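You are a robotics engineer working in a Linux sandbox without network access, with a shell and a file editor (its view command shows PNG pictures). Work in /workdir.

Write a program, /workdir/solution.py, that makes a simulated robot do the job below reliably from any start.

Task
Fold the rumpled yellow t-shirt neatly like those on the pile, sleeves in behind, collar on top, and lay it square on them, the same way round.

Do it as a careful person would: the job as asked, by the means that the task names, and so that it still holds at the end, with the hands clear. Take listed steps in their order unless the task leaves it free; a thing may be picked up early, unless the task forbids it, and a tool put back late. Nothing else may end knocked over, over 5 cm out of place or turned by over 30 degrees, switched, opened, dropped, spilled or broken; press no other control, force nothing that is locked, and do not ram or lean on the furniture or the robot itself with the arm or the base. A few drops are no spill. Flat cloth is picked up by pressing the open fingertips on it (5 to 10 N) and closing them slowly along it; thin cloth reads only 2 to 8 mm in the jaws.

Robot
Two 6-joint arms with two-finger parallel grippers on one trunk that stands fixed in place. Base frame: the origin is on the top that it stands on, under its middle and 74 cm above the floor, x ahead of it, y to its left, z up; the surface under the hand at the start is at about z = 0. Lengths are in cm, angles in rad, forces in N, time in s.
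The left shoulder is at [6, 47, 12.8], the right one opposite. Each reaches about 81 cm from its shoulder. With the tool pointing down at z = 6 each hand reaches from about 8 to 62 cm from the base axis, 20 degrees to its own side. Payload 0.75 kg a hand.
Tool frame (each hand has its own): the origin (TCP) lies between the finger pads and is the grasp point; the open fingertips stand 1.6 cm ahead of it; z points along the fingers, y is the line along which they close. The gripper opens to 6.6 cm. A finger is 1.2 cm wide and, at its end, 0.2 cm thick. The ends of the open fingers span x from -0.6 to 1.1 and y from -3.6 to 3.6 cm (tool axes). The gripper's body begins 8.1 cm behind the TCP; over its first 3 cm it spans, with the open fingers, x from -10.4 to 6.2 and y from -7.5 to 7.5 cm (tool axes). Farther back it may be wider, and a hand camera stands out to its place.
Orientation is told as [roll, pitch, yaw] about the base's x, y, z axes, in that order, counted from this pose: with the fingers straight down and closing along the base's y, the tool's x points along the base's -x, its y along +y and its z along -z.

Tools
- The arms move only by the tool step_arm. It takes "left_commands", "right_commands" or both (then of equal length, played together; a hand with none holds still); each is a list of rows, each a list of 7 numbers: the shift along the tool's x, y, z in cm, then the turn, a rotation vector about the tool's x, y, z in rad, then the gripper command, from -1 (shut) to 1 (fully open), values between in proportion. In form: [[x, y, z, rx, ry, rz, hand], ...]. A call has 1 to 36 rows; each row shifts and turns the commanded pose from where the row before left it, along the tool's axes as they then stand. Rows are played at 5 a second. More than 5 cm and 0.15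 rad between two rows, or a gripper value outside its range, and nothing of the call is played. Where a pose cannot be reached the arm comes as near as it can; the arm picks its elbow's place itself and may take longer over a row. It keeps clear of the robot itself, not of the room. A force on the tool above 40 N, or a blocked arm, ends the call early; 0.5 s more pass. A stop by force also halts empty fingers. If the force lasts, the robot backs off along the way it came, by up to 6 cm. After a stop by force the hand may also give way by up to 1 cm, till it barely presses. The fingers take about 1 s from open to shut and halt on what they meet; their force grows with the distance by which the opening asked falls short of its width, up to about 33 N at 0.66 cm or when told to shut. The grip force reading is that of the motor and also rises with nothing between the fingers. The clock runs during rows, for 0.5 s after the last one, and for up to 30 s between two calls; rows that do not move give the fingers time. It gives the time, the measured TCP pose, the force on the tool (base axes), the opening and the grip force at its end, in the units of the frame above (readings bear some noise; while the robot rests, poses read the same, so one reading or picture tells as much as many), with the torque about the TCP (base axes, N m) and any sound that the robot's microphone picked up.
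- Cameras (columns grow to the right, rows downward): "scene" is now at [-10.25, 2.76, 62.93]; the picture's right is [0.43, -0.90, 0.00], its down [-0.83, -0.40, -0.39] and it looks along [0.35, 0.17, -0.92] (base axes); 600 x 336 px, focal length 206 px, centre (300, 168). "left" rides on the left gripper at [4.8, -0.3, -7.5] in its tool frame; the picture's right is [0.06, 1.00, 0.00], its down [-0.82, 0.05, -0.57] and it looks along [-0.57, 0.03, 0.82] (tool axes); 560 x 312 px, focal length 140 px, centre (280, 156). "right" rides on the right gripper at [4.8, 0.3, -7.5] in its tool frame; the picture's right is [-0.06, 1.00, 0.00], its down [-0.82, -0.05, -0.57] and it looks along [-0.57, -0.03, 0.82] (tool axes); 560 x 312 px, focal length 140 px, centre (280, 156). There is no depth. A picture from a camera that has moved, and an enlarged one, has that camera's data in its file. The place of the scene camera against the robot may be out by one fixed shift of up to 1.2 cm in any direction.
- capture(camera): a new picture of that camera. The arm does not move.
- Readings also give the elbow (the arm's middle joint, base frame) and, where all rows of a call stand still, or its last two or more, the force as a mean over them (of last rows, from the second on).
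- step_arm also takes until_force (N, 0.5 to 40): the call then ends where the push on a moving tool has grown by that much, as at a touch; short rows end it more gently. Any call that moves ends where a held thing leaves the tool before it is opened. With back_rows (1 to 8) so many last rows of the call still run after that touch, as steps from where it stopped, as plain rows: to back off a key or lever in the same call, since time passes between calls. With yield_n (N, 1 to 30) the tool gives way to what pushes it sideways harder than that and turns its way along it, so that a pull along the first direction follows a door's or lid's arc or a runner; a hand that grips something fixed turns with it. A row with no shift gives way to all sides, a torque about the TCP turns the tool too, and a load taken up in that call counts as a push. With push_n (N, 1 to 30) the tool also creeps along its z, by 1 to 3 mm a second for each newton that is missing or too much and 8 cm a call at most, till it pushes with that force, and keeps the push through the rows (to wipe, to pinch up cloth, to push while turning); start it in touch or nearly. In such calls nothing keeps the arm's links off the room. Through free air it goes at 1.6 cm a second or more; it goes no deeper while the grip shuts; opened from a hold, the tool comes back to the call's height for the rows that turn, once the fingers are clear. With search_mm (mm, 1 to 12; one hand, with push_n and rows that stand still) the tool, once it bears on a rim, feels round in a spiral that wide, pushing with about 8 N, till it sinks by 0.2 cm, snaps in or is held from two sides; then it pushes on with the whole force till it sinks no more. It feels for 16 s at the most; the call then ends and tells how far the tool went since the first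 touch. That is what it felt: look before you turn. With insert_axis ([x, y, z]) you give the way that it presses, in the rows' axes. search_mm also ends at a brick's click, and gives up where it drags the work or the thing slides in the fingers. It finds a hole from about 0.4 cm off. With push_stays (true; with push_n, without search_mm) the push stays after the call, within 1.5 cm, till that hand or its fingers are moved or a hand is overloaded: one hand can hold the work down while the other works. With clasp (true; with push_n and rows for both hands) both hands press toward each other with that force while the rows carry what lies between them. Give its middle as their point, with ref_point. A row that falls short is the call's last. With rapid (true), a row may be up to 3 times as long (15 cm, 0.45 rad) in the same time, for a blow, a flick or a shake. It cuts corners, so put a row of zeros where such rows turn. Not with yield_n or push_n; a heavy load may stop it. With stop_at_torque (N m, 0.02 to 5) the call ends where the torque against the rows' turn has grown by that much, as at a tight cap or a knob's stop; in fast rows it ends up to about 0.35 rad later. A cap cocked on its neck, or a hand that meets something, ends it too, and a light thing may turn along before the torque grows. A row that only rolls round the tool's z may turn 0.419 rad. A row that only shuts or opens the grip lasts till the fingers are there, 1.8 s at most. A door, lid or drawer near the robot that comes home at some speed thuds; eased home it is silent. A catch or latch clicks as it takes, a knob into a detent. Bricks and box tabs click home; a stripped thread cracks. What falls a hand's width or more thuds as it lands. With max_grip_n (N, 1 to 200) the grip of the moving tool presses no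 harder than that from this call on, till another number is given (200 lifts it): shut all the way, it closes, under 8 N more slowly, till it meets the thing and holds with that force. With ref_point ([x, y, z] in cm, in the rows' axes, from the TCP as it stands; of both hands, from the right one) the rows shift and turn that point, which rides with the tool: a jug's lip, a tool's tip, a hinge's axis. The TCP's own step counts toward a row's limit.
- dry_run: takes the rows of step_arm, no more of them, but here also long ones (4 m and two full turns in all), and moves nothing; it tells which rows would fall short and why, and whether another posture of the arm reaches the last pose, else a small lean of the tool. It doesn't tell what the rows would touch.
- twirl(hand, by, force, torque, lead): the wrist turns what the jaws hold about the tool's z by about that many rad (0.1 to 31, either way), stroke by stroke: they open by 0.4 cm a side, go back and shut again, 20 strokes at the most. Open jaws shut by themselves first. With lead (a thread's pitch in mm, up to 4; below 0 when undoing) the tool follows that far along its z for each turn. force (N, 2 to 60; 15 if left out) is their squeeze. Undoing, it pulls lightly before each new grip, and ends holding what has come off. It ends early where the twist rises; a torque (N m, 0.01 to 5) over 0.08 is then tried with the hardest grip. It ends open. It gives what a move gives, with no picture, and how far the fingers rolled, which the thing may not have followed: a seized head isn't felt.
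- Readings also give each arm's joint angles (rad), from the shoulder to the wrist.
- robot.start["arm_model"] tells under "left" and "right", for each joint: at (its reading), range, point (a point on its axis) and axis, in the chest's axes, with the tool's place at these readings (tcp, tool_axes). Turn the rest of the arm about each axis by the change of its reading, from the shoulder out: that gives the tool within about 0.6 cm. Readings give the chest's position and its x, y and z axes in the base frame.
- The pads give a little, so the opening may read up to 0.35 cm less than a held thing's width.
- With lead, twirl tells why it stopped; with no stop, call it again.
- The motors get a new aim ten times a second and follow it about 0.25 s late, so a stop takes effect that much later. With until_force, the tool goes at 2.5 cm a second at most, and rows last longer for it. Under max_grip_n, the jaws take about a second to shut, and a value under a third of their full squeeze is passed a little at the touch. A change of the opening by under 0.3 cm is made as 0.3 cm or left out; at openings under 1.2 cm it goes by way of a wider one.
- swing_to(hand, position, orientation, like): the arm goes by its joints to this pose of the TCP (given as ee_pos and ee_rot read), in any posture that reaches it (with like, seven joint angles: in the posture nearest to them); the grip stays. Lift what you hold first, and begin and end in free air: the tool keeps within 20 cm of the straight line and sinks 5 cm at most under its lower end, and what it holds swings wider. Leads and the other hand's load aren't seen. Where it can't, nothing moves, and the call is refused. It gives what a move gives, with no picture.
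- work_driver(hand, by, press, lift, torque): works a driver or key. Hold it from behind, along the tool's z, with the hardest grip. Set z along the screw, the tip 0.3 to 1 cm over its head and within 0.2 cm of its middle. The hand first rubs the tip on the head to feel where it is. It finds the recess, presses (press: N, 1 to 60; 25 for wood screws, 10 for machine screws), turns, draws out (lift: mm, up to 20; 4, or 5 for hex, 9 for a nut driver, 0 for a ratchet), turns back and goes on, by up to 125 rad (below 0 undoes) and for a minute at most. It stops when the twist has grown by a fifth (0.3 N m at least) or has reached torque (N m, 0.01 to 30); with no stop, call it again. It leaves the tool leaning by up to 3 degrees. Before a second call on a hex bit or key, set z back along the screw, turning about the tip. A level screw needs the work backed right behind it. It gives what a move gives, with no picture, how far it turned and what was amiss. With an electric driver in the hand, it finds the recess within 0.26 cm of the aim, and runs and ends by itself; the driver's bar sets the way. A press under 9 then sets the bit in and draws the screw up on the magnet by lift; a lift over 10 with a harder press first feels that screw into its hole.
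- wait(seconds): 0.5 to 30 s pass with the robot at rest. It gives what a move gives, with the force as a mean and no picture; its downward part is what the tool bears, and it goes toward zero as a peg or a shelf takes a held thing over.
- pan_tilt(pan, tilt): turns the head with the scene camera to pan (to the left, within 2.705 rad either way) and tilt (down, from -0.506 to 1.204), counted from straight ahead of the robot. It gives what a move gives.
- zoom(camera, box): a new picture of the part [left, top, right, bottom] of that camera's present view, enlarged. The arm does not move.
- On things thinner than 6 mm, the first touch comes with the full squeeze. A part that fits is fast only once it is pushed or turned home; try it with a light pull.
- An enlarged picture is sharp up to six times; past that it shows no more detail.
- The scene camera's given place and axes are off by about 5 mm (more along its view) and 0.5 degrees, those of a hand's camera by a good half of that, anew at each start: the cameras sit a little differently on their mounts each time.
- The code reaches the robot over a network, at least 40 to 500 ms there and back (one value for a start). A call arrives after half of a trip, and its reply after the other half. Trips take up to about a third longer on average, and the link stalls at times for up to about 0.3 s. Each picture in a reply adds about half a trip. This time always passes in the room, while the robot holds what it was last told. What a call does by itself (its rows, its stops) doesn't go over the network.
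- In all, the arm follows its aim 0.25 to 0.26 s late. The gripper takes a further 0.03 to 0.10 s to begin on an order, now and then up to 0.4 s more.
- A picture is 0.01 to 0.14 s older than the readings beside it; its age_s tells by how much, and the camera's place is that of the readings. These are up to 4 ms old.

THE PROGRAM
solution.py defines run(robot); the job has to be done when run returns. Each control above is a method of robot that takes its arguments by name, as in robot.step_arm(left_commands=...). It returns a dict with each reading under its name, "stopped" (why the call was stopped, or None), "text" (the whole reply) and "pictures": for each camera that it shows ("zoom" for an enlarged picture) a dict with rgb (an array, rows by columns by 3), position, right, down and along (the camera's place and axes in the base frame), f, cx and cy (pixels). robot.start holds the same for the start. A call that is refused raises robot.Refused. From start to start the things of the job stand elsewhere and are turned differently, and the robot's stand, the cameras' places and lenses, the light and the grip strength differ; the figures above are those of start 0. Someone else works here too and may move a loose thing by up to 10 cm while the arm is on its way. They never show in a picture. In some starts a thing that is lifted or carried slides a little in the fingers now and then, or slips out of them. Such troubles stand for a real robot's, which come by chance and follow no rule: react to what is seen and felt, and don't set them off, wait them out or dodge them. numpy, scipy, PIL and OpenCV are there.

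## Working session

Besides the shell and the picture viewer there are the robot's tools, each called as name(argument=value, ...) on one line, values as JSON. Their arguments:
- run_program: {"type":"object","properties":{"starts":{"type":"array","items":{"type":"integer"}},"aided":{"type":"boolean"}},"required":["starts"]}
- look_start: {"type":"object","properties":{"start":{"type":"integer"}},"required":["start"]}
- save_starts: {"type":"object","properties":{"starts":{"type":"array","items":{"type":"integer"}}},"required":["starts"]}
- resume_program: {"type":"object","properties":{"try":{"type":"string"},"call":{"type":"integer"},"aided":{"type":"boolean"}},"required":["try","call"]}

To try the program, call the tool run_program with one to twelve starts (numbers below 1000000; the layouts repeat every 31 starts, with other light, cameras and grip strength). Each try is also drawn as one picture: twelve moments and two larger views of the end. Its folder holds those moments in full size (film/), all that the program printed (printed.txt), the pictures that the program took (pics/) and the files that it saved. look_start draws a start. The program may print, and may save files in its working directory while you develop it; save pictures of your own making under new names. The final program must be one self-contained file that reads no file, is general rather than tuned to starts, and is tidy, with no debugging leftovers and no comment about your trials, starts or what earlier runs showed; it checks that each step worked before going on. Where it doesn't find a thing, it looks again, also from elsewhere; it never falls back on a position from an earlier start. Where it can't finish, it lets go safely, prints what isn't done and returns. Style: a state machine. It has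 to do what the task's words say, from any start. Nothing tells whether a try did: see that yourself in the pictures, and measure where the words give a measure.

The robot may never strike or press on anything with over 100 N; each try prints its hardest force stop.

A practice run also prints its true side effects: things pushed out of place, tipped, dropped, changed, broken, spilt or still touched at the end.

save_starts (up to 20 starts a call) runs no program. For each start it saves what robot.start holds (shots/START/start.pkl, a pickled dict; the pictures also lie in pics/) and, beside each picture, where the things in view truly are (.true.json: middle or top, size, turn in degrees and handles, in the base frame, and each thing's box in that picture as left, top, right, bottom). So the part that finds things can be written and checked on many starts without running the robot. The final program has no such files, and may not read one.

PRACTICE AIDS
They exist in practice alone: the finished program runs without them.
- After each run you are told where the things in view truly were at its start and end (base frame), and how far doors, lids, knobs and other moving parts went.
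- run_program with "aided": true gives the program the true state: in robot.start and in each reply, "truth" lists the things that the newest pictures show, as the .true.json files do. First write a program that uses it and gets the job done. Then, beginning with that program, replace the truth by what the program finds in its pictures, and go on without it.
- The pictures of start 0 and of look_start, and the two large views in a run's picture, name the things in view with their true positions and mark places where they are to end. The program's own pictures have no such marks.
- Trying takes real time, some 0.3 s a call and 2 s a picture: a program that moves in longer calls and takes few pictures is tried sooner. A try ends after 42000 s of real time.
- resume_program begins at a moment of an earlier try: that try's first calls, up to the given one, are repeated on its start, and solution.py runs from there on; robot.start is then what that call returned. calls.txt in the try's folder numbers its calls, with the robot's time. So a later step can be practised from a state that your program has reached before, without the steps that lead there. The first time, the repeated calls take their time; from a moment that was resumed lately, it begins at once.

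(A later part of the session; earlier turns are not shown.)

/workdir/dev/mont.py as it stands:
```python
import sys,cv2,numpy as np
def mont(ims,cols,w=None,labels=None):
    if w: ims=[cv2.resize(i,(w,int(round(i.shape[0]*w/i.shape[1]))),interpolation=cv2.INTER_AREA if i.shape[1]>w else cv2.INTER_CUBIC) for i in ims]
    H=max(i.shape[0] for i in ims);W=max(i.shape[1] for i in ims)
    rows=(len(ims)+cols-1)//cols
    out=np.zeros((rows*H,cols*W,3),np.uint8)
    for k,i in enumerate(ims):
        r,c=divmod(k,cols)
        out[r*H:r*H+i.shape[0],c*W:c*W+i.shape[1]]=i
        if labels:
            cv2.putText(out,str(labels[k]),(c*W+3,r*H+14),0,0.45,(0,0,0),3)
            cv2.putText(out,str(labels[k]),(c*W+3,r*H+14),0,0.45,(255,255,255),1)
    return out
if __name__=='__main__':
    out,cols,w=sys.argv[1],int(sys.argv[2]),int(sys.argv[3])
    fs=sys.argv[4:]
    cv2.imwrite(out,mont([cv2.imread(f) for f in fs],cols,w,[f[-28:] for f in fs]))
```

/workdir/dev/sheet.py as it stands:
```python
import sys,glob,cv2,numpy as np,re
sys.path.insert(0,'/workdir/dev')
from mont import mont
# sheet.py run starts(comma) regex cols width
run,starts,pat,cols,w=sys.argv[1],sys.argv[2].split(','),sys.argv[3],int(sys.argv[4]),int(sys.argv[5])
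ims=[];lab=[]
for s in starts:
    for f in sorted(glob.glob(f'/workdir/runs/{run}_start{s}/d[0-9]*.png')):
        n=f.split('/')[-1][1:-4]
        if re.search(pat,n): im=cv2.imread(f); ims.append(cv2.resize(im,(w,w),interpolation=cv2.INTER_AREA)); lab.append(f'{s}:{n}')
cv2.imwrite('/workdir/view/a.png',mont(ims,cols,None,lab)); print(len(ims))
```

run_program(starts=[2,4,5,9,12,14,15,21,24,25,28,30], aided=true)

```text
start 2: the simulator could not run this start; take another

start 4: the simulator could not run this start; take another

start 5: the simulator could not run this start; take another

start 9: the simulator could not run this start; take another

start 12: the simulator could not run this start; take another

start 14: the simulator could not run this start; take another

start 15: the program ran to its end; ended at 51 s after 23 calls; force stops 0; side effects: shirt is still touched; picture: runs/011_start15/film.png
truly, at the start (base frame, cm): yellow t-shirt middle [18.9, 8.7, 2.6], its own corners (two of the hem, then the upper outer ends) [[20.7, 8.3, 0.1], [16.5, 13.5, 0.1], [13.8, 16.7, 0.5], [26.5, 2.4, 0.1]], the middle of its top edge [17.1, 20.1, 0.1], 24% lying open; folded yellow t-shirt middle [14.0, -22.6, 5.2], turned -88.0 degrees; folded yellow t-shirt middle [14.7, -21.9, 3.1], turned -87.0 degrees; lunch box lid middle [52.7, 51.9, 6.7], turned to -0.0 degrees (shut 0.0, open 105.0); folded yellow t-shirt middle [14.1, -22.8, 1.0], turned -90.0 degrees; lunch box middle [53.0, 52.0, 2.2], turned -78.0 degrees
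truly, at the end (base frame, cm): yellow t-shirt middle [22.4, 27.2, 1.7], its own corners (two of the hem, then the upper outer ends) [[26.3, 19.2, 2.7], [14.2, 9.1, 0.5], [16.0, 10.7, 0.0], [29.4, 46.6, 4.1]], the middle of its top edge [22.2, 29.1, 0.8], 33% lying open; lunch box lid middle [52.7, 51.9, 6.7], turned to -0.0 degrees (shut 0.0, open 105.0); lunch box middle [53.0, 52.0, 2.2], turned -78.0 degrees; folded yellow t-shirt middle [14.7, -21.9, 3.1], turned -87.0 degrees; folded yellow t-shirt middle [14.1, -22.8, 1.0], turned -90.0 degrees; folded yellow t-shirt middle [14.0, -22.6, 5.2], turned -88.0 degrees
truly, parts that move: lunch box lid turns from 0 (shut) to 105 (open) degrees: -0 at the start, -0 to -0 on the way, -0 at the end

start 21: the simulator could not run this start; take another

start 24: the simulator could not run this start; take another

start 25: the simulator could not run this start; take another

start 28: the program ran to its end; ended at 108 s after 55 calls; force stops 0; side effects: shirt is still touched; picture: runs/011_start28/film.png
truly, at the start (base frame, cm): yellow t-shirt middle [12.3, 13.6, 2.6], its own corners (two of the hem, then the upper outer ends) [[13.9, 12.4, 0.1], [12.2, 18.9, 0.1], [11.1, 23.0, 0.5], [16.6, 4.6, 0.1]], the middle of its top edge [15.5, 24.6, 0.1], 24% lying open; lid middle [48.0, -80.0, 21.0], turned -78.0 degrees; lunch box lid middle [47.7, 61.9, 6.7], turned to -0.0 degrees (shut 0.0, open 105.0); water bottle middle [48.0, -80.0, 10.7], turned -78.0 degrees; folded yellow t-shirt middle [21.9, -14.8, 5.2], turned -65.0 degrees; lunch box middle [48.0, 62.0, 2.2], turned -78.0 degrees; folded yellow t-shirt middle [22.1, -14.6, 3.1], turned -63.0 degrees; folded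 yellow t-shirt middle [21.9, -15.3, 1.0], turned -66.0 degrees
truly, at the end (base frame, cm): yellow t-shirt middle [46.1, 17.9, 0.6], its own corners (two of the hem, then the upper outer ends) [[25.9, 5.5, 0.8], [30.0, 34.1, 0.2], [59.2, 36.5, 0.9], [51.9, -6.9, 0.8]], the middle of its top edge [44.4, 17.4, 0.6], 67% lying open; folded yellow t-shirt middle [22.1, -14.6, 3.1], turned -63.0 degrees; folded yellow t-shirt middle [21.9, -14.8, 5.2], turned -65.0 degrees; folded yellow t-shirt middle [21.9, -15.3, 1.0], turned -66.0 degrees; lunch box middle [48.0, 62.0, 2.2], turned -78.0 degrees; lunch box lid middle [47.7, 61.9, 6.7], turned to -0.0 degrees (shut 0.0, open 105.0)
truly, parts that move: lunch box lid turns from 0 (shut) to 105 (open) degrees: -0 at the start, -0 to -0 on the way, -0 at the end

start 30: the simulator could not run this start; take another
```

```bash
cd /workdir; ls -d runs/011*; for d in runs/011*; do echo "== $d"; ls $d | tr '\n' ' '; echo; tail -n 12 $d/log.txt | cut -c1-220; done 2>&1 | head -120; free -m; df -h /workdir | tail -1
```

```text
runs/011_start12
runs/011_start14
runs/011_start15
runs/011_start2
runs/011_start21
runs/011_start24
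runs/011_start25
runs/011_start28
runs/011_start30
runs/011_start4
runs/011_start5
runs/011_start9
== runs/011_start12
d01_L0.png log.txt pics printed.txt solution.py 
{'sh': (10.5, 1.4, 0, 3.0), 'flatrel': 'plain', 'zend': 0.6, 'trans': 'P'}
cal 4 [ 0.7 -0.7  0.1] 0.20173643476508107 [np.float64(0.6925861058213169), np.float64(-0.6900411596420675), np.float64(0.13635020007074422), np.float64(0.006178312765490119), np.float64(0.011098556388811449), np.float64
   strips {(1, 0): (2.8, [32.0, 6.0], 30), (1, 1): (4.1, [18.0, 8.0], -60), (-1, 0): (5.4, [25.0, 13.0], 68), (-1, 1): (3.2, [23.0, 10.0], -60)}
   survey cpu 0.3
[13] 12s look L0 area=360 ([[18.6, 19.3, 0.1], [17.7, 26.0, 0.1], [17.1, 30.1, 0.5], [20.4, 11.3, 0.1]], [21.7, 31.2, 0.1], 0.24, 7.3)
   collar 0.29 hems [51.9]
   trail [1.0, 6.7] [30.5 46.1] 75.0
   plan tip cost 0.3 {'left': [(-62, 0), (-59, 84), (-32, 36)]}
== runs/011_start14
d01_L0.png d02_trail.png log.txt pics printed.txt solution.py 
{'sh': (10.5, 1.4, 0, 3.0), 'k': -1, 'prof': 'B', 'up': 'L', 'trans': 'M'}
cal 4 [-0.6 -0.3  0. ] 0.20137538269002492 [np.float64(-0.6358620221311447), np.float64(-0.2562509767446241), np.float64(0.04975376057543729), np.float64(-0.002099250323264337), np.float64(0.0033270090885521896), np.floa
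   strips {(1, 0): (1.8, [32.0, 8.0], 38), (1, 1): (2.8, [18.0, 8.0], -60), (-1, 0): (4.6, [32.0, 15.0], 30), (-1, 1): (2.7, [27.0, 12.0], -53)}
   survey cpu 0.3
[13] 11s look L0 area=360 ([[20.3, 7.8, 0.1], [16.8, 13.5, 0.1], [14.5, 17.0, 0.5], [25.3, 1.2, 0.1]], [18.2, 19.9, 0.1], 0.24, 7.3)
   collar 0.35 hems [53.3]
   trail [1.0, 7.5] [30.5 46.1] 75.0
   plan tip cost 0.3 {'left': [(-55, 0), (-59, 84), (-32, 36)]}
[16] 20s/533 pinch tip | l [26.6  0.2  0.1] e=[-0.2 -0.6  0.6] w=0.38
[20] 28s look trail area=518 ([[28.1, 20.8, 1.6], [17.6, 11.0, 0.4], [16.5, 13.3, 0.1], [31.2, 47.0, 5.6]], [23.3, 35.5, 0.1], 0.32, 8.4)
   d 40.38504598724192 [8.2, 0.8] [9.3 6.1] -172.5
   plan low cost 0.3 {'left': [(-32, 36), (-19, 24), (-38, 12)], 'right': [(63, 15), (67, 48), (50, 24)]}
== runs/011_start15
calls.txt d01_L0.png d02_trail.png film film.png log.txt pics printed.txt solution.py 
time: 43.0
left_ee_pos: [30.15, 46.79, 7.34]
left_ee_rot: [-0.232, -0.605, -0.489]
left_ft_force: [0.2, -1.2, 1.9]
left_wrist_torque: [-0.07, 0.11, -0.04]
left_grip_width: 0.35
left_grasp_force: 32.9
left_joint angles: [-0.501, -0.314, 0.0, 2.609, 0.841, 0.911, -1.62]
left_elbow: [2.81, 45.3, 43.21]
right_ee_pos: [15.64, 9.13, 2.94]
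right_ee_rot: [-0.014, -0.077, 1.145]
right_ft_force: [2.3, 14.7,
== runs/011_start2
d01_L0.png log.txt pics printed.txt solution.py 
{}
cal 4 [-0.6 -0.5  0.9] 0.17729488344619834 [np.float64(-0.5622783763288748), np.float64(-0.4705092224307824), np.float64(0.9270808368703118), np.float64(-0.001651271741703205), np.float64(-0.0005986654465616977), np.floa
   strips {(1, 0): (10.0, [32.0, 14.0], 38), (1, 1): (13.9, [17.0, 13.0], -68), (-1, 0): (9.6, [31.0, 20.0], 22), (-1, 1): (8.9, [27.0, 16.0], -60)}
   survey cpu 0.3
[13] 10s look L0 area=365 ([[19.3, 19.9, 0.1], [17.1, 26.2, 0.1], [15.6, 30.1, 0.5], [22.8, 12.4, 0.1]], [19.8, 32.2, 0.1], 0.24, 7.3)
   collar 0.29 hems [56.2]
   trail [1.1, 8.7] [28.5 46.1] 75.0
   plan tip cost 0.3 {'left': [(-58, 0), (-61, 84), (-32, 36)]}
== runs/011_start21
d01_L0.png log.txt pics printed.txt solution.py 
{'sh': (10.5, 1.4, 0, 3.0), 'op': 2.4, 'rel': 'slim', 'inset': 1.8}
cal 4 [-0.  -0.4 -0.2] 0.31074349347576796 [np.float64(-0.006251397088406394), np.float64(-0.3752479393099448), np.float64(-0.16613999999878187), np.float64(0.0031305472787589643), np.float64(0.005038971914282379), np.fl
   strips {(1, 0): (4.7, [35.0, 9.0], 45), (1, 1): (9.6, [26.0, 0.0], -60), (-1, 0): (7.3, [25.0, 13.0], 68), (-1, 1): (7.8, [25.0, 14.0], -60)}
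   survey cpu 0.2
[13] 13s look L0 area=352 ([[4.3, 16.5, 0.1], [0.1, 21.7, 0.1], [-2.5, 25.0, 0.5], [10.0, 10.5, 0.1]], [0.8, 28.3, 0.1], 0.24, 7.3)
   collar 0.32 hems [52.3]
   trail [1.1, 5.9] [30.5 46.1] 75.0
   plan tip cost 0.4 {'left': [(-46, 0), (-54, 84), (-32, 36)]}
== runs/011_start24
d01_L0.png log.txt pics printed.txt solution.py 
{'op': 4.2, 'up': 'X', 'rel': 'slim', 'top': 5.0}
cal 4 [-0.5  0.2 -0.1] 0.04740749454022754 [np.float64(-0.47869673085594255), np.float64(0.1673899538311623), np.float64(-0.1417043560857985), np.float64(-0.0032231967399257997), np.float64(-0.001993844084564703), np.flo
   strips {(1, 0): (3.2, [32.0, 10.0], 38), (1, 1): (4.8, [17.0, 11.0], -68), (-1, 0): (4.3, [28.0, 12.0], 60), (-1, 1): (4.1, [23.0, 12.0], -60)}
   survey cpu 0.3
[13] 12s look L0 area=372 ([[20.4, 20.4, 0.1], [16.3, 25.7, 0.1], [13.7, 29.1, 0.5], [26.0, 14.4, 0.1]], [17.1, 32.3, 0.1], 0.24, 7.3)
   collar 0.31 hems [54.2]
   trail [1.0, 6.1] [30.5 46.1] 75.0
   plan tip cost 0.3 {'left': [(-46, 0), (-54, 84), (-32, 36)]}
== runs/011_start25
d01_L0.png d02_trail.png log.txt pics printed.txt solution.py 
{'sh': (12.5, 1.3, 1, 3.2), 'up': 'L', 'op': 4.2, 'stretch': 0.5}
cal 4 [0.  0.4 0.5] 0.23981737299735414 [np.float64(0.03813776071784411), np.float64(0.4425618620345086), np.float64(0.5201360039973388), np.float64(0.0002312314686795651), np.float64(-0.00344149019485948), np.float64(-0
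   strips {(1, 0): (3.7, [32.0, 8.0], 30), (1, 1): (6.5, [17.0, 11.0], -68), (-1, 0): (7.8, [30.0, 17.0], 30), (-1, 1): (5.4, [27.0, 14.0], -53)}
   survey cpu 0.2
[13] 12s look L0 area=357 ([[9.4, 14.5, 0.1], [5.4, 19.9, 0.1], [2.9, 23.2, 0.5], [14.9, 8.4, 0.1]], [6.3, 26.4, 0.1], 0.24, 7.3)
   collar 0.32 hems [51.7]
   trail [1.1, 7.8] [30.5 46.1] 75.0
   plan tip cost 0.4 {'left': [(-50, 0), (-54, 84), (-32, 36)]}
[16] 22s/529 pinch tip | l [16.3  7.6  0.6] e=[ 0.6 -0.3  0.6] w=0.37
[20] 31s look trail area=465 ([[28.7, 19.3, 0.5], [11.6, 8.4, 0.2], [14.5, 12.4, 0.1], [29.0, 47.2, 3.8]], [24.3, 29.0, 0.9], 0.3, 7.8)
   d 45.031137042019665 [1.5, 10.4] [36.3 17.8] 14.999999999999998
   plan low cost 0.3 {'left': [(-32, 36), (-27, 24), (-27, 12)], 'right': [(74, 5), (98, 12), (85, 12)]}
== runs/011_start28
calls.txt d01_L0.png d02_trail.png d03_setback.png d04_setback.png d05_L1.png d06_trail.png d07_L2.png film film.png log.txt pics printed.txt solution.py 
left_ee_pos: [31.39, 33.03, 4.5]
left_ee_rot: [0.014, -0.178, -1.551]
left_ft_force: [0.0, -1.1, 4.0]
left_wrist_torque: [0.05, 0.07, 0.02]
left_grip_width: 3.19
left_grasp_force: 0.0
left_joint angles: [0.396, -0.068, 0.0, 2.325, 0.215, 0.812, -1.297]
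left_elbow: [9.6, 45.5, 43.1]
right_ee_pos: [27.85, 6.94, 2.78]
right_ee_rot: [0.004, -0.175, 1.089]
right_ft_force: [5.9, 13.7, -0.6]
r
== runs/011_start30
d01_L0.png d02_trail.png d03_L1.png d04_shoulderhang.png d05_L2.png d06_f1hang.png d07_f1held.png d08_f1held_left.png d09_f1.png d10_f2top.png d11_f2top_left.png d12_f2held.png d13_f2held_left.png d14_f2.png log.txt pics printed.txt solution.py 
   collar 0.20 [1.5 0. ] 2 print [  1.9 -13.6]
   edge1 8.0 rough 0.14 hem -43.3
   plan fold2 cost 0.6 {'left': [(40, 0), (33, 36), (31, 12)], 'right': [(42, 0), (47, 0), (47, 0)]}
[66] 158s/6957 pinch fold2 | l [45.1 28.9  0.1] e=[ 0.9 -0.   0.6] w=0.4 | r [17.9  3.7 -0. ] e=[1.1 0.4 0.6] w=0.22
[71] 167s/7509 f2laid | l [45.2 29.4  0.6] e=[ 0.3 -0.4 -0.5] w=0.38 | r [17.3  3.2  0.7] e=[ 1.2 -0.2 -0.3] w=0.22
   hands [array([-9.9, -2.7]), array([ -9.8, -41.1])]
[78] 176s look f2 area=635 ([[22.2, -0.7, 0.3], [23.1, -4.8, 0.2], [40.1, 26.0, 0.1], [47.7, 20.5, 1.4]], [53.3, 25.7, 0.5], 0.44, 3.8)
   edges [-10.3 -10.5 -10.6 -10.7 -10.6 -11.  -11.1] [5.6 5.1 5.  4.9 4.1 3.7 3.5] ends [-41.2 -42.1  -0. ] [  1.    1.7 -19.4]
   collar 0.35 [-3.6  1.1] 5 print [ -2.8 -10.3]
   strip 0.1844788222619207 7.8374121473129765 [0.15, 0.24]
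   over [3.9 2.8 0.  0.  0.  0. ]
   plan middle cost 22.7 {'left': [(-35, 35), (-35, 36), (-108, 84), (-106, 36)], 'right': [(-83, 30), (-65, 96), (-95, 48), (-55, 24)]}
== runs/011_start4
d01_L0.png log.txt pics printed.txt solution.py 
{'sh': (12.5, 1.3, 1, 3.2), 'k': -1, 'op': 2.4, 'trans': 'M'}
cal 4 [-0.9 -0.4  0.5] 0.35695248091153853 [np.float64(-0.8522224626525763), np.float64(-0.37541737594130015), np.float64(0.47589692854184135), np.float64(0.0026581882302414567), np.float64(0.001060593475857849), np.floa
   strips {(1, 0): (8.8, [36.0, 12.0], 38), (1, 1): (14.2, [17.0, 13.0], -68), (-1, 0): (9.9, [30.0, 18.0], 15), (-1, 1): (9.7, [27.0, 16.0], -60)}
   survey cpu 0.3
[13] 11s look L0 area=359 ([[21.3, 12.9, 0.1], [17.7, 18.5, 0.1], [15.3, 22.1, 0.5], [26.4, 6.4, 0.1]], [19.0, 25.0, 0.1], 0.24, 7.3)
   collar 0.34 hems []
   trail [1.1, 7.4] [30.5 48.1] 75.0
   plan tip cost 0.3 {'left': [(-57, 0), (-59, 84), (-27, 36)]}
               total        used        free      shared  buff/cache   available
Mem:            3984         336        3694          13         156        3648
Swap:              0           0           0
/dev/vda        252G  2.4G   79G   3% /
```

```bash
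cd /workdir; for s in 2 4 5 9 12 14 21 24 25 30 15 28; do echo "$s: $(stat -c %y runs/011_start$s/log.txt | cut -c12-19) $(cat runs/011_start$s/printed.txt | head -c 300)"; done; for s in 15 28 30; do echo == $s; grep -v -E '^(left_|right_|time:|cal )' runs/011_start$s/log.txt | cut -c1-250; done
```

```text
2: 04:52:41 
4: 04:52:01 
5: 04:52:49 
9: 07:00:07 
12: 04:52:04 
14: 05:13:35 
21: 04:52:53 
24: 04:52:04 
25: 05:15:22 
30: 07:02:40 
15: 05:32:10 
28: 06:19:24 
== 15
{'k': -1, 'flatrel': 'plain', 'prof': 'B', 'trans': 'P', 'top': 5.0}
   strips {(1, 0): (2.8, [32.0, 10.0], 38), (1, 1): (4.4, [17.0, 11.0], -68), (-1, 0): (4.0, [28.0, 12.0], 60), (-1, 1): (4.5, [25.0, 12.0], -60)}
   survey cpu 0.3
[13] 16s look L0 area=366 ([[20.7, 8.3, 0.1], [16.5, 13.5, 0.1], [13.8, 16.7, 0.5], [26.5, 2.4, 0.1]], [17.1, 20.1, 0.1], 0.24, 7.3)
   collar 0.35 hems [53.1]
   trail [1.0, 5.9] [30.5 46.1] 75.0
   plan tip cost 0.3 {'left': [(-49, 0), (-54, 84), (-32, 36)]}
[16] 27s/496 pinch tip | l [28.1  1.6  0.2] e=[ 0.1 -0.1  0.6] w=0.38
[20] 36s look trail area=549 ([[26.9, 19.3, 2.2], [14.3, 8.4, 1.0], [15.5, 10.2, 0.1], [29.5, 46.6, 4.2]], [22.2, 29.1, 0.7], 0.34, 7.0)
   d 44.17768338035715 [8.5, 1.0] [18.3 17.7] 157.5
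   plan low cost 0.2 {'left': [(-32, 36), (-28, 48), (-28, 24)], 'right': [(65, 5), (59, 24), (50, 12)]}
Traceback (most recent call last):
  File "/workdir/dev/exp9.py", line 186, in run
    try: x.run()
         ~~~~~^^
  File "/workdir/dev/exp9.py", line 172, in run
    else: S.shake_out(sil)
          ~~~~~~~~~~~^^^^^
  File "/workdir/dev/exp9.py", line 88, in shake_out
    S.pinch(P,3.2,'low',[o]); S.hands.carry(P.legs[:1],4,rest=3); S.hands.carry(P.legs[1:],3.5); S.hands.let_go(SIDES)
    ~~~~~~~^^^^^^^^^^^^^^^^^
  File "/workdir/dev/exp9.py", line 55, in pinch
    S.hands.pinch(poses,op); S.note('pinch '+tag,list(poses)); S.dots+=[(S.arms.place(s),(0,0,255)) for s in poses]
    ~~~~~~~~~~~~~^^^^^^^^^^
  File "/workdir/dev/sol.py", line 1091, in pinch
    arms.press_and_shut({side: point[2] + 0.5 for side, (point, _) in poses.items()}, force)
    ~~~~~~~~~~~~~~~~~~~^^^^^^^^^^^^^^^^^^^^^^^^^^^^^^^^^^^^^^^^^^^^^^^^^^^^^^^^^^^^^^^^^^^^^
  File "/workdir/dev/sol.py", line 288, in press_and_shut
    stopped = self.play(tracks, push_n=force)
  File "/workdir/dev/sol.py", line 200, in play
    self.reading = self.robot.step_arm(**commands, **options)
                   ~~~~~~~~~~~~~~~~~~~^^^^^^^^^^^^^^^^^^^^^^^
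  File "/workdir/dev/spy.py", line 9, in g
    o=f(**a); S.n+=1; S.t=o.get('time',S.t)
Refused: the controller broke the call off; the robot may have moved
[22] 43s/2443 CRASH | l [30.6 46.1  5.9] e=[ 0.1 -0.  -0.1] w=0.35 q=[-0.5 -0.3  2.6  0.8  0.9 -1.6] F=[ 0.2 -1.2  1.9] | r [15.6  9.   1.3] e=[ 0.3  0.2 -0.9] w=3.21 q=[ 1.4  0.8  0.9 -0.   1.3  0.3] F=[ 2.3 14.7 -0.3]
== 28
{'prof': 'B', 'stretch': 3, 'trans': 'M', 'speed': 4}
   strips {(1, 0): (12.0, [30.0, 16.0], 38), (1, 1): (22.5, [15.0, 15.0], -68), (-1, 0): (10.7, [31.0, 18.0], 7), (-1, 1): (18.0, [27.0, 20.0], -60)}
   survey cpu 0.2
[13] 10s look L0 area=356 ([[13.9, 12.4, 0.1], [12.2, 18.9, 0.1], [11.1, 23.0, 0.5], [16.6, 4.6, 0.1]], [15.5, 24.6, 0.1], 0.24, 7.3)
   collar 0.30 hems [50.7]
   trail [1.5, 22.9] [28.5 50.1] 75.0
   plan tip cost 0.3 {'left': [(-64, 0), (-61, 72), (-27, 24)]}
[15] 19s/527 pinch tip | l [19.1  4.4  0.1] e=[1.  0.1 0.6] w=0.45
[19] 27s look trail area=573 ([[11.4, 30.0, 0.2], [15.1, 22.4, 0.2], [19.5, 19.4, 0.1], [27.4, 50.7, 4.9]], [32.6, 33.3, 0.2], 0.36, 8.1)
   d 37.44203522951176 [3.1, 11.2] [36.3 21.8] 14.999999999999998
   plan low cost 0.5 {'left': [(-27, 24), (-30, 24), (-31, 12)], 'right': [(86, 30), (94, 24), (85, 24)]}
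[22] 37s/1930 pinch low | r [22.2 19.2  0. ] e=[ 0.4 -0.4  0.6] w=0.23
[24] 41s/2252 SETBACK the left hand fell short of its pose | l [12.9 41.4 28.2] e=[0. 0. 0.] w=0.38 q=[-0.9 -1.1  2.1  0.5  2.1 -1.1] F=[ 1.1 -0.4 -3.6] | r [14.2  5.3 27.2] e=[ 7.8 10.9 -5.3] w=0.23 q=[ 1.4  0.3  1.1  0.1  1.3 -0.2] F=[ 2.1 10.3  3.
[29] 47s/2639 SETBACK the left hand fell short of its pose | l [17.5 40.3 28.2] e=[0. 0. 0.] w=3.47 q=[ 0.3 -0.9  2.   0.1  1.7 -0.2] F=[-2.2  4.1 -5. ] | r [26.   5.6 25.8] e=[-7.  52.6  1.8] w=3.55 q=[1.2 0.5 0.8 0.1 1.4 0.1] F=[ -5.7 -11.7  -6.3]

[35] 53s look L1 area=389 ([[9.1, 35.5, 0.2], [13.7, 13.5, 0.2], [14.8, 7.0, 0.1], [20.2, 47.4, 0.1]], [18.6, 28.0, 0.3], 0.26, 7.7)
   collar 0.28 hems [39.1, 44.9, 69.4]
   trail [1.5, 22.9] [28.5 50.1] 75.0
   plan tip cost 0.3 {'left': [(-72, 0), (-66, 72), (-32, 24)]}
[38] 61s/3304 pinch tip | l [15.1  8.9  0.1] e=[ 1.4 -0.4  0.6] w=0.29
[42] 69s look trail area=533 ([[14.2, 23.8, 0.2], [21.2, 29.2, 0.3], [29.1, 50.0, 6.8], [17.7, 10.2, 0.7]], [14.8, 32.1, 0.7], 0.36, 7.6)
   d 44.25709466646401 [6.0, 14.9] [56.7 16.1] -7.499999999999999
   plan low cost 0.2 {'left': [(-32, 24), (-19, 24), (-15, 12)], 'right': [(62, 10), (60, 24), (51, 24)]}
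[45] 78s/4125 pinch low | r [20.2 11.9 -0. ] e=[1.  1.1 0.6] w=0.31
[52] 91s look L2 area=1079 ([[25.8, 4.4, 0.2], [29.1, 34.2, 0.7], [60.0, 36.1, 0.8], [51.8, -7.0, 0.9]], [44.8, 17.2, 0.7], 0.69, 3.5)
   collar 0.40 hems [1.6, 7.2, 14.7]
   hem flip True [(157.9, 5.8), (4.7, 4.7)] [35.1 15.1] 142.5
   plan hem cost 1.5 {'left': [(-89, 10), (-84, 24), (-72, 24)], 'right': [(63, 10), (44, 84), (46, 24)]}
Traceback (most recent call last):
  File "/workdir/dev/exp9.py", line 186, in run
    try: x.run()
         ~~~~~^^
  File "/workdir/dev/exp9.py", line 170, in run
    _,F,w=hems[0]; S.hem_lay([F.world((g*(w/2-2.3),1.7)) for g in(1,-1)],F.angle,S.sight.print_area(F,(0,28))>10)
                   ~~~~~~~~~^^^^^^^^^^^^^^^^^^^^^^^^^^^^^^^^^^^^^^^^^^^^^^^^^^^^^^^^^^^^^^^^^^^^^^^^^^^^^^^^^^^^^
  File "/workdir/dev/exp9.py", line 110, in hem_lay
    S.flat_lay([Pinch(c,angle+(H if up else 0),.3,3) for c in corners],[(face*g*(h+(0 if up else .8)),-41.5) for g in(1,-1)],-1,3.2,'hem',not up)
    ~~~~~~~~~~^^^^^^^^^^^^^^^^^^^^^^^^^^^^^^^^^^^^^^^^^^^^^^^^^^^^^^^^^^^^^^^^^^^^^^^^^^^^^^^^^^^^^^^^^^^^^^^^^^^^^^^^^^^^^^^^^^^^^^^^^^^^^^^^^^^
  File "/workdir/dev/exp9.py", line 99, in flat_lay
    S.pinch(P,op,tag); S.hands.carry(P.legs[:1],4,rest=3); S.note('hang',q=1); S.snap(tag+'hang',(S.arms.place('left')+S.arms.place('right'))/2-8*UP,20)
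    ~~~~~~~^^^^^^^^^^
  File "/workdir/dev/exp9.py", line 55, in pinch
    S.hands.pinch(poses,op); S.note('pinch '+tag,list(poses)); S.dots+=[(S.arms.place(s),(0,0,255)) for s in poses]
    ~~~~~~~~~~~~~^^^^^^^^^^
  File "/workdir/dev/sol.py", line 1091, in pinch
    arms.press_and_shut({side: point[2] + 0.5 for side, (point, _) in poses.items()}, force)
    ~~~~~~~~~~~~~~~~~~~^^^^^^^^^^^^^^^^^^^^^^^^^^^^^^^^^^^^^^^^^^^^^^^^^^^^^^^^^^^^^^^^^^^^^
  File "/workdir/dev/sol.py", line 288, in press_and_shut
    stopped = self.play(tracks, push_n=force)
  File "/workdir/dev/sol.py", line 200, in play
    self.reading = self.robot.step_arm(**commands, **options)
                   ~~~~~~~~~~~~~~~~~~~^^^^^^^^^^^^^^^^^^^^^^^
  File "/workdir/dev/spy.py", line 9, in g
    o=f(**a); S.n+=1; S.t=o.get('time',S.t)
Refused: the controller broke the call off; the robot may have moved
[54] 96s/5253 CRASH | l [31.4 33.   2.9] e=[ 0.6 -0.5  1. ] w=3.19 q=[ 0.4 -0.1  2.3  0.2  0.8 -1.3] F=[ 0.  -1.1  4. ] | r [27.9  7.   1.2] e=[ 0.5  0.2 -2.2] w=3.2 q=[ 1.2  0.8  1.  -0.   1.2  0.1] F=[ 5.9 13.7 -0.6]
r
== 30
{'sh': (12.5, 1.3, 1, 3.2), 'k': -1, 'up': 'X', 'zend': 0.6, 'speed': 1.5}
   strips {(1, 0): (7.3, [36.0, 12.0], 38), (1, 1): (16.0, [17.0, 13.0], -68), (-1, 0): (10.9, [30.0, 20.0], 15), (-1, 1): (10.1, [27.0, 16.0], -60)}
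   survey cpu 0.2
[13] 14s look L0 area=357 ([[13.5, 10.4, 0.1], [12.4, 17.0, 0.1], [11.7, 21.1, 0.5], [15.5, 2.4, 0.1]], [16.3, 22.4, 0.1], 0.24, 7.3)
   collar 0.32 hems [52.4]
   trail [1.2, 6.9] [30.5 48.1] 75.0
   plan tip cost 0.3 {'left': [(-67, 0), (-64, 84), (-32, 36)]}
[15] 23s/470 pinch tip | l [16.6  1.1 -0.1] e=[-0.2 -0.2  0.6] w=0.34
[19] 32s look trail area=557 ([[28.5, 28.3, 0.2], [16.2, 10.1, 0.4], [16.9, 15.9, 0.1], [32.1, 49.3, 5.7]], [21.1, 33.5, 1.4], 0.34, 9.3)
   d 43.010285172197825 [9.8, 1.6] [21.2 21.4] 150.0
   plan low cost 0.3 {'left': [(-32, 36), (-29, 60), (-25, 24)], 'right': [(90, 10), (67, 24), (60, 0)]}
[22] 42s/1935 pinch low | r [16.5 12.4  0.1] e=[ 0.4 -0.1  0.6] w=0.22
[29] 58s look L1 area=957 ([[37.5, 12.7, 0.9], [10.0, 1.9, 0.2], [44.8, 1.3, 0.7], [33.0, 42.8, 0.1]], [45.8, 27.7, 0.2], 0.63, 3.9)
   collar 0.12 hems [10.7, 17.7, 26.4]
   trunk len 37.8 wid 14.5 rough 4.77 print 14 skew 20
   print 14.166666666666666
   shoulder flip False [(264.0, 5.8), (20.1, 2.1)] [34.1 14. ] 0.0
   plan shoulder cost 2.8 {'left': [(-42, 15), (-52, 24), (-45, 12)], 'right': [(57, 50), (46, 60), (47, 36)]}
[32] 74s/3313 pinch shoulder | l [38.4 36.7  0.4] e=[ 0.5 -0.4  0.6] w=0.31 | r [47.7 17.4  0.8] e=[0.7 0.4 0.6] w=0.22
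[33] 79s/3550 hang | l [ 5.1 26.2 42.2] e=[-0.1 -0.1 -0.3] w=0.31 q=[ 1.9 -0.5  1.3 -0.3  2.   0.8] F=[ 3.4 -1.  -5.6] | r [ 5.1  2.9 40.5] e=[-0.   1.1 -2. ] w=0.22 q=[ 1.9  0.1  1.1 -0.9  1.4  1. ] F=[-0.5  4.7 -1.1]
[45] 99s look L2 area=1348 ([[13.4, 28.9, 1.1], [12.3, 0.5, 1.6], [43.5, -2.9, 0.1], [39.4, 25.7, 2.2]], [54.2, 14.2, 0.2], 0.87, 2.6)
   collar 0.13 hems [-4.1, 8.7, 19.1]
   trunk len 42.7 wid 30.5 rough 0.12 print 55 skew 1
   fold1 [(7.6, 1, 0), (17.3, -1, 0), (17.6, 1, 1), (134.8, -1, 1)] [8.9, 27.8] d 37.18879562965835
   plan fold1 cost 1.3 {'left': [(-3, 20), (29, 24), (24, 12)], 'right': [(2, 0), (49, 84), (59, 12)]}
[48] 114s/4802 pinch fold1 | l [52.1  4.8  0.5] e=[ 0.7 -0.   0.6] w=0.22 | r [14.2  6.8 -0. ] e=[1.  0.4 0.6] w=0.34
[49] 120s/5207 hang | l [32.1 48.8 35.3] e=[ 0.3 -0.  -0.2] w=0.22 q=[-0.2 -0.5  1.6  0.2  1.6  0.3] F=[ 4.7 -2.   4.1] | r [ 1.4 26.2 34. ] e=[ 0.6  0.7 -1.5] w=0.32 q=[ 1.7  0.6  0.8 -0.4  0.3  1.1] F=[  3.3 -13.6  -3.8]
[56] 135s/6196 f1laid | l [57.  16.2  0.9] e=[ 0.4  0.1 -0. ] w=0.22 | r [26.1 -6.8  1. ] e=[0.7 0.4 0.6] w=0.31
   hands [array([ 9.6, -2.4]), array([  9.1, -40.9])]
[63] 143s look f1 area=1166 ([[12.0, 8.6, 0.9], [24.4, -7.4, 0.1], [45.1, 20.3, 0.1], [31.7, 37.5, 0.3]], [53.3, 24.1, 0.2], 0.77, 2.3)
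   edges [-12.7 -13.2 -13.8 -14.3 -22.  -19.7 -15.5] [13.6 12.9 11.8 11.3 10.8 10.3 10.1] ends [-43.2 -43.2 -43.1] [ 0.3 -0.4  0.4]
   collar 0.20 [1.5 0. ] 2 print [  1.9 -13.6]
   edge1 8.0 rough 0.14 hem -43.3
   plan fold2 cost 0.6 {'left': [(40, 0), (33, 36), (31, 12)], 'right': [(42, 0), (47, 0), (47, 0)]}
[66] 158s/6957 pinch fold2 | l [45.1 28.9  0.1] e=[ 0.9 -0.   0.6] w=0.4 | r [17.9  3.7 -0. ] e=[1.1 0.4 0.6] w=0.22
[71] 167s/7509 f2laid | l [45.2 29.4  0.6] e=[ 0.3 -0.4 -0.5] w=0.38 | r [17.3  3.2  0.7] e=[ 1.2 -0.2 -0.3] w=0.22
   hands [array([-9.9, -2.7]), array([ -9.8, -41.1])]
[78] 176s look f2 area=635 ([[22.2, -0.7, 0.3], [23.1, -4.8, 0.2], [40.1, 26.0, 0.1], [47.7, 20.5, 1.4]], [53.3, 25.7, 0.5], 0.44, 3.8)
   edges [-10.3 -10.5 -10.6 -10.7 -10.6 -11.  -11.1] [5.6 5.1 5.  4.9 4.1 3.7 3.5] ends [-41.2 -42.1  -0. ] [  1.    1.7 -19.4]
   collar 0.35 [-3.6  1.1] 5 print [ -2.8 -10.3]
   strip 0.1844788222619207 7.8374121473129765 [0.15, 0.24]
   over [3.9 2.8 0.  0.  0.  0. ]
   plan middle cost 22.7 {'left': [(-35, 35), (-35, 36), (-108, 84), (-106, 36)], 'right': [(-83, 30), (-65, 96), (-95, 48), (-55, 24)]}
```

```bash
cd /workdir; python dev/sheet.py 011 30,28,15 '.' 6 260
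```

```text
23
```

View /workdir/view/a.png

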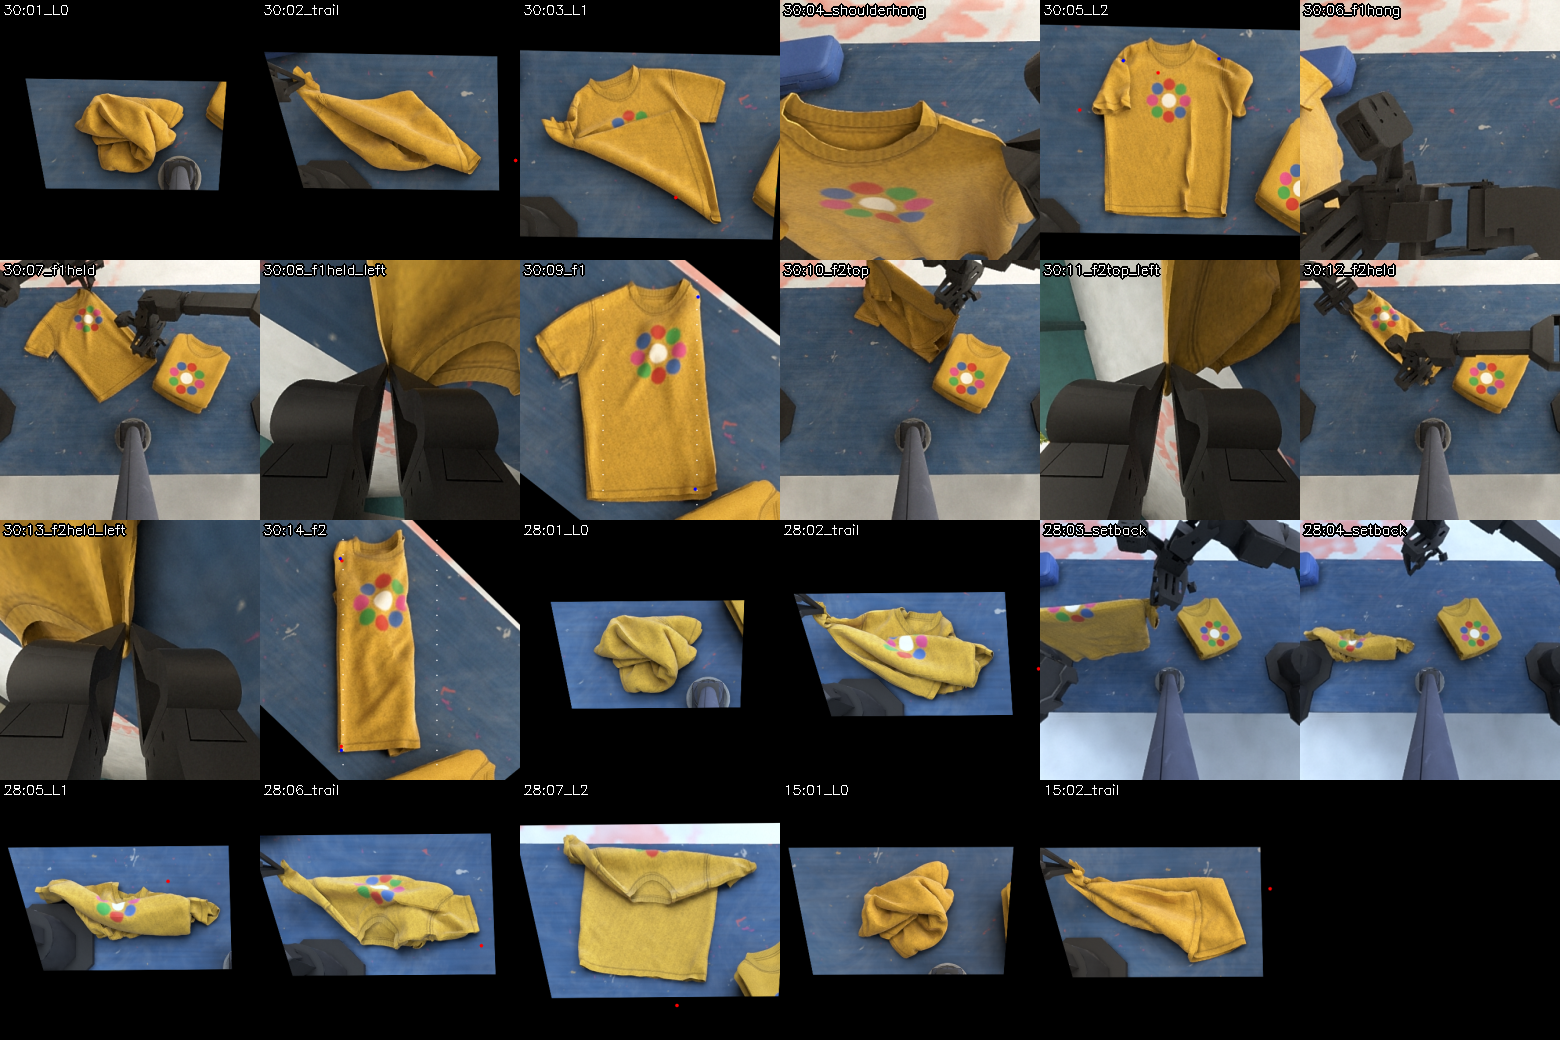

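```bash
cd /workdir; grep -v -E '^(left_|right_|time:|cal )' runs/011_start9/log.txt | cut -c1-250; tail -4 runs/011_start15/calls.txt; tail -4 runs/011_start28/calls.txt; for s in 15 28; do stat -c '%n %y' runs/011_start$s/pics/*.png runs/011_start$s/calls.txt| tail -3 | cut -c1-70; done; for r in 007 010; do for d in runs/${r}_start*; do grep -o '[0-9]*s/[0-9]* pinch' $d/log.txt | head -2 | tr '\n' ' '; done; echo; done; python dev/sheet.py 011 9 '.' 6 260
```

```text
{'sh': (10.5, 1.4, 0, 3.0), 'rel': 'slim', 'up': 'X', 'trans': 'P', 'stretch': 3}
   strips {(1, 0): (2.7, [32.0, 8.0], 38), (1, 1): (4.2, [17.0, 9.0], -68), (-1, 0): (7.5, [30.0, 17.0], 30), (-1, 1): (3.9, [21.0, 10.0], -60)}
   survey cpu 0.3
[13] 11s look L0 area=359 ([[13.9, 20.0, 0.1], [11.0, 26.0, 0.1], [9.2, 29.8, 0.5], [18.1, 12.9, 0.1]], [13.2, 32.3, 0.1], 0.24, 7.3)
   collar 0.30 hems [53.5]
   trail [1.1, 7.7] [30.5 46.1] 75.0
   plan tip cost 0.3 {'left': [(-54, 0), (-54, 84), (-32, 36)]}
[16] 20s/577 pinch tip | l [19.3 12.1  0.3] e=[ 0.4 -0.   0.6] w=0.36
[20] 28s look trail area=551 ([[27.1, 20.2, 2.0], [14.8, 8.9, 0.2], [15.5, 12.1, 0.1], [28.5, 46.7, 4.3]], [25.2, 32.9, 0.2], 0.34, 7.9)
   d 43.73751469600985 [0.4, 9.7] [36.3 15.8] 14.999999999999998
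   plan low cost 0.3 {'left': [(-32, 36), (-28, 24), (-32, 12)], 'right': [(70, 5), (93, 12), (79, 12)]}
[23] 37s/1959 pinch low | r [16.  10.2 -0.1] e=[ 0.7 -0.1  0.6] w=0.2
[30] 51s look L1 area=1182 ([[32.9, 9.9, 0.2], [39.3, -3.5, 1.6], [8.5, 0.3, 0.7], [29.3, 38.3, 0.6]], [10.4, 26.2, 0.4], 0.76, 4.2)
   collar 0.20 hems [10.6, 18.4, 20.2]
   trunk len 41.7 wid 19.2 rough 0.96 print 0 skew -10
   print 0.0
   shoulder flip True [(5.2, 1.9), (116.4, 3.6)] [30.  10.3] 7.499999999999999
   plan shoulder cost 2.3 {'left': [(-53, 10), (-29, 24), (-27, 12)], 'right': [(142, 40), (128, 48), (90, 48)]}
[33] 62s/2968 pinch shoulder | l [18.1 33.6  0.3] e=[ 0.8 -0.1  0.6] w=0.3 | r [ 8.  18.  -0.6] e=[ 2.1 -0.5  0.6] w=0.24
[34] 66s/3144 hang | l [ 1.2 15.7 41.7] e=[ 0.1 -0.  -0.8] w=0.28 q=[ 1.9 -0.2  1.1 -0.3  1.9  1.2] F=[ 3.   5.7 -9.1] | r [ 4.  -2.5 41.8] e=[ 0.5  0.1 -0.7] w=0.24 q=[ 1.3  0.   1.   0.6  1.5 -0.7] F=[3.  8.8 8.5]
[44] 80s look L2 area=1096 ([[11.4, 24.7, 0.8], [10.8, -1.5, 0.2], [34.0, 0.9, 2.7], [36.6, 23.9, 1.6]], [46.5, 10.3, 1.7], 0.7, 4.1)
   collar 0.40 hems [-3.0, 7.0, 61.8]
   hem flip False [(51.3, 3.5), (2.5, 2.5)] [32.6 14.2] -7.499999999999999
   plan hem cost 1.5 {'left': [(-9, 0), (-25, 72), (-32, 36)], 'right': [(7, 0), (18, 84), (30, 12)]}
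[47] 93s/4070 pinch hem | l [13.2 22.2  0.2] e=[0.6 0.  0.6] w=0.36 | r [12.7 -1.  -0.1] e=[ 1.3 -0.4  0.6] w=0.24
[48] 98s/4300 hang | l [59.2 21.9 42.3] e=[-0.2 -0.4 -0.2] w=0.34 q=[ 0.2  0.2  1.   0.8  0.9 -0.4] F=[-8.9  1.1 -5.7] | r [56.8 -0.3 41.9] e=[ 0.4  0.2 -0.6] w=0.22 q=[0.7 0.5 0.8 0.5 0.5 0.1] F=[-12.   -6.8  -6.1]
[60] 119s look L3 area=1283 ([[12.8, 29.0, 0.1], [12.0, 7.4, 0.2], [41.3, -0.1, 0.1], [40.4, 26.8, 0.1]], [54.2, 15.2, 0.2], 0.82, 3.3)
   collar 0.11 hems [0.6, 21.5, 25.1]
   trunk len 43.2 wid 26.8 rough 0.16 print 61 skew 0
   print 61.30555555555556
   shoulder flip False [(160.5, 3.6), (3.6, 1.9)] [30.  10.3] 7.499999999999999
   plan shoulder cost 2.2 {'left': [(14, 15), (-4, 24), (-17, 12)], 'right': [(10, 50), (33, 48), (35, 36)]}
[63] 128s/5280 pinch shoulder | l [50.6 24.6  0.5] e=[-0.1 -0.3  0.6] w=0.22 | r [52.3  6.5  0.8] e=[1.9 0.1 0.6] w=0.24
[64] 133s/5527 hang | l [ 0.2 15.7 41. ] e=[-0.8 -0.1 -1.5] w=0.22 q=[ 1.6 -0.2  1.1  0.3  1.9  1.6] F=[ 1.6  1.5 -6.1] | r [ 4.6 -2.7 40.6] e=[ 1.2 -0.2 -1.9] w=0.22 q=[ 1.9  0.1  1.1 -0.7  1.6  1.2] F=[ 2.7 -2.3 -5.3]
[76] 154s look L4 area=1297 ([[6.6, 16.4, 1.3], [13.7, -9.7, 0.2], [42.9, 2.0, 0.1], [35.4, 23.9, 0.4]], [50.4, 13.1, 0.2], 0.85, 3.2)
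   collar 0.10 hems [-4.1, 16.5, 25.0]
   trunk len 42.0 wid 31.3 rough 0.21 print 60 skew -0
   fold1 [(3.0, 1, 0), (6.0, 1, 1), (8.4, -1, 0), (57.1, -1, 1)] [4.8, 7.9] d 36.5459734758341
   plan fold1 cost 1.8 {'left': [(10, 30), (26, 24), (24, 12)], 'right': [(18, 0), (53, 72), (62, 36)]}
[79] 167s/6686 pinch fold1 | l [50.4  2.9 -0. ] e=[-0.5 -0.4  0.6] w=0.32 | r [15.  -5.5  0. ] e=[ 2.6 -0.3  0.6] w=0.74
[80] 173s/6959 hang | l [27.6 45.3 34.9] e=[-0.8  0.1 -0.6] w=0.32 q=[ 0.2 -0.6  1.7 -0.1  1.7  0.6] F=[ 2.3 -3.2  5. ] | r [-1.1 21.  34. ] e=[ 2.3 -0.3 -1.5] w=0.26 q=[1.6 0.5 0.9 0.5 0.6 0.4] F=[  0.6 -11.   -3.3]
[86] 182s/7465 f1laid | l [53.2 12.6  0.7] e=[-0.6  0.2 -1. ] w=0.32 | r [ 22.6 -11.2   1.2] e=[ 3.1 -0.6  0.5] w=0.22
   hands [array([ 9.4, -2. ]), array([  9.6, -40.7])]
[93] 188s look f1 area=1189 ([[6.5, 5.5, 1.0], [18.1, -6.3, 0.1], [43.5, 16.8, 0.1], [27.8, 30.9, 2.2]], [49.0, 20.5, 0.2], 0.78, 2.8)
   edges [-14.3 -14.8 -14.8 -18.1 -21.9 -18.3 -14.5] [10.8 10.5 11.1 11.8 12.2 12.7 12.8] ends [-43.4 -43.5 -43.6] [ 0.1 -0.7  0.4]
   collar 0.10 [ 1.  -0.3] -1 print [  2.  -15.2]
   edge1 12.2 rough 0.18 hem -43.1
   plan fold2 cost 0.6 {'left': [(29, 0), (26, 36), (25, 12)], 'right': [(35, 0), (33, 0), (36, 0)]}
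19 36.5 s capture
20 37.3 s zoom
21 41.8 s step_arm
22 43.0 s step_arm
51 91.1 s capture
52 91.5 s zoom
53 95.5 s step_arm
54 96.3 s step_arm
runs/011_start15/pics/022_scene.png 1970-01-01 00:00:00.000000000 +000
runs/011_start15/pics/023_zoom.png 1970-01-01 00:00:00.000000000 +0000
runs/011_start15/calls.txt 1970-01-01 00:00:00.000000000 +0000
runs/011_start28/pics/063_scene.png 1970-01-01 00:00:00.000000000 +000
runs/011_start28/pics/064_zoom.png 1970-01-01 00:00:00.000000000 +0000
runs/011_start28/calls.txt 1970-01-01 00:00:00.000000000 +0000
25s/251 pinch 48s/802 pinch 28s/241 pinch 52s/836 pinch 22s/267 pinch 40s/793 pinch 24s/224 pinch 47s/798 pinch 26s/220 pinch 45s/694 pinch 20s/83 pinch 42s/291 pinch 22s/218 pinch 39s/606 pinch 26s/273 pinch 44s/718 pinch 28s/270 pinch 54s/897 pinch 23s/230 pinch 41s/616 pinch 23s/227 pinch 45s/712 pinch 25s/247 pinch 44s/603 pinch 
18s/170 pinch 39s/712 pinch 17s/152 pinch 34s/617 pinch 22s/291 pinch 43s/822 pinch 27s/192 pinch 59s/1054 pinch 22s/310 pinch 43s/800 pinch 26s/284 pinch 45s/702 pinch 30s/396 pinch 53s/1016 pinch 22s/172 pinch 40s/616 pinch 19s/192 pinch 37s/714 pinch 24s/293 pinch 56s/1182 pinch 26s/331 pinch 55s/1009 pinch 20s/189 pinch 40s/669 pinch 
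13
```

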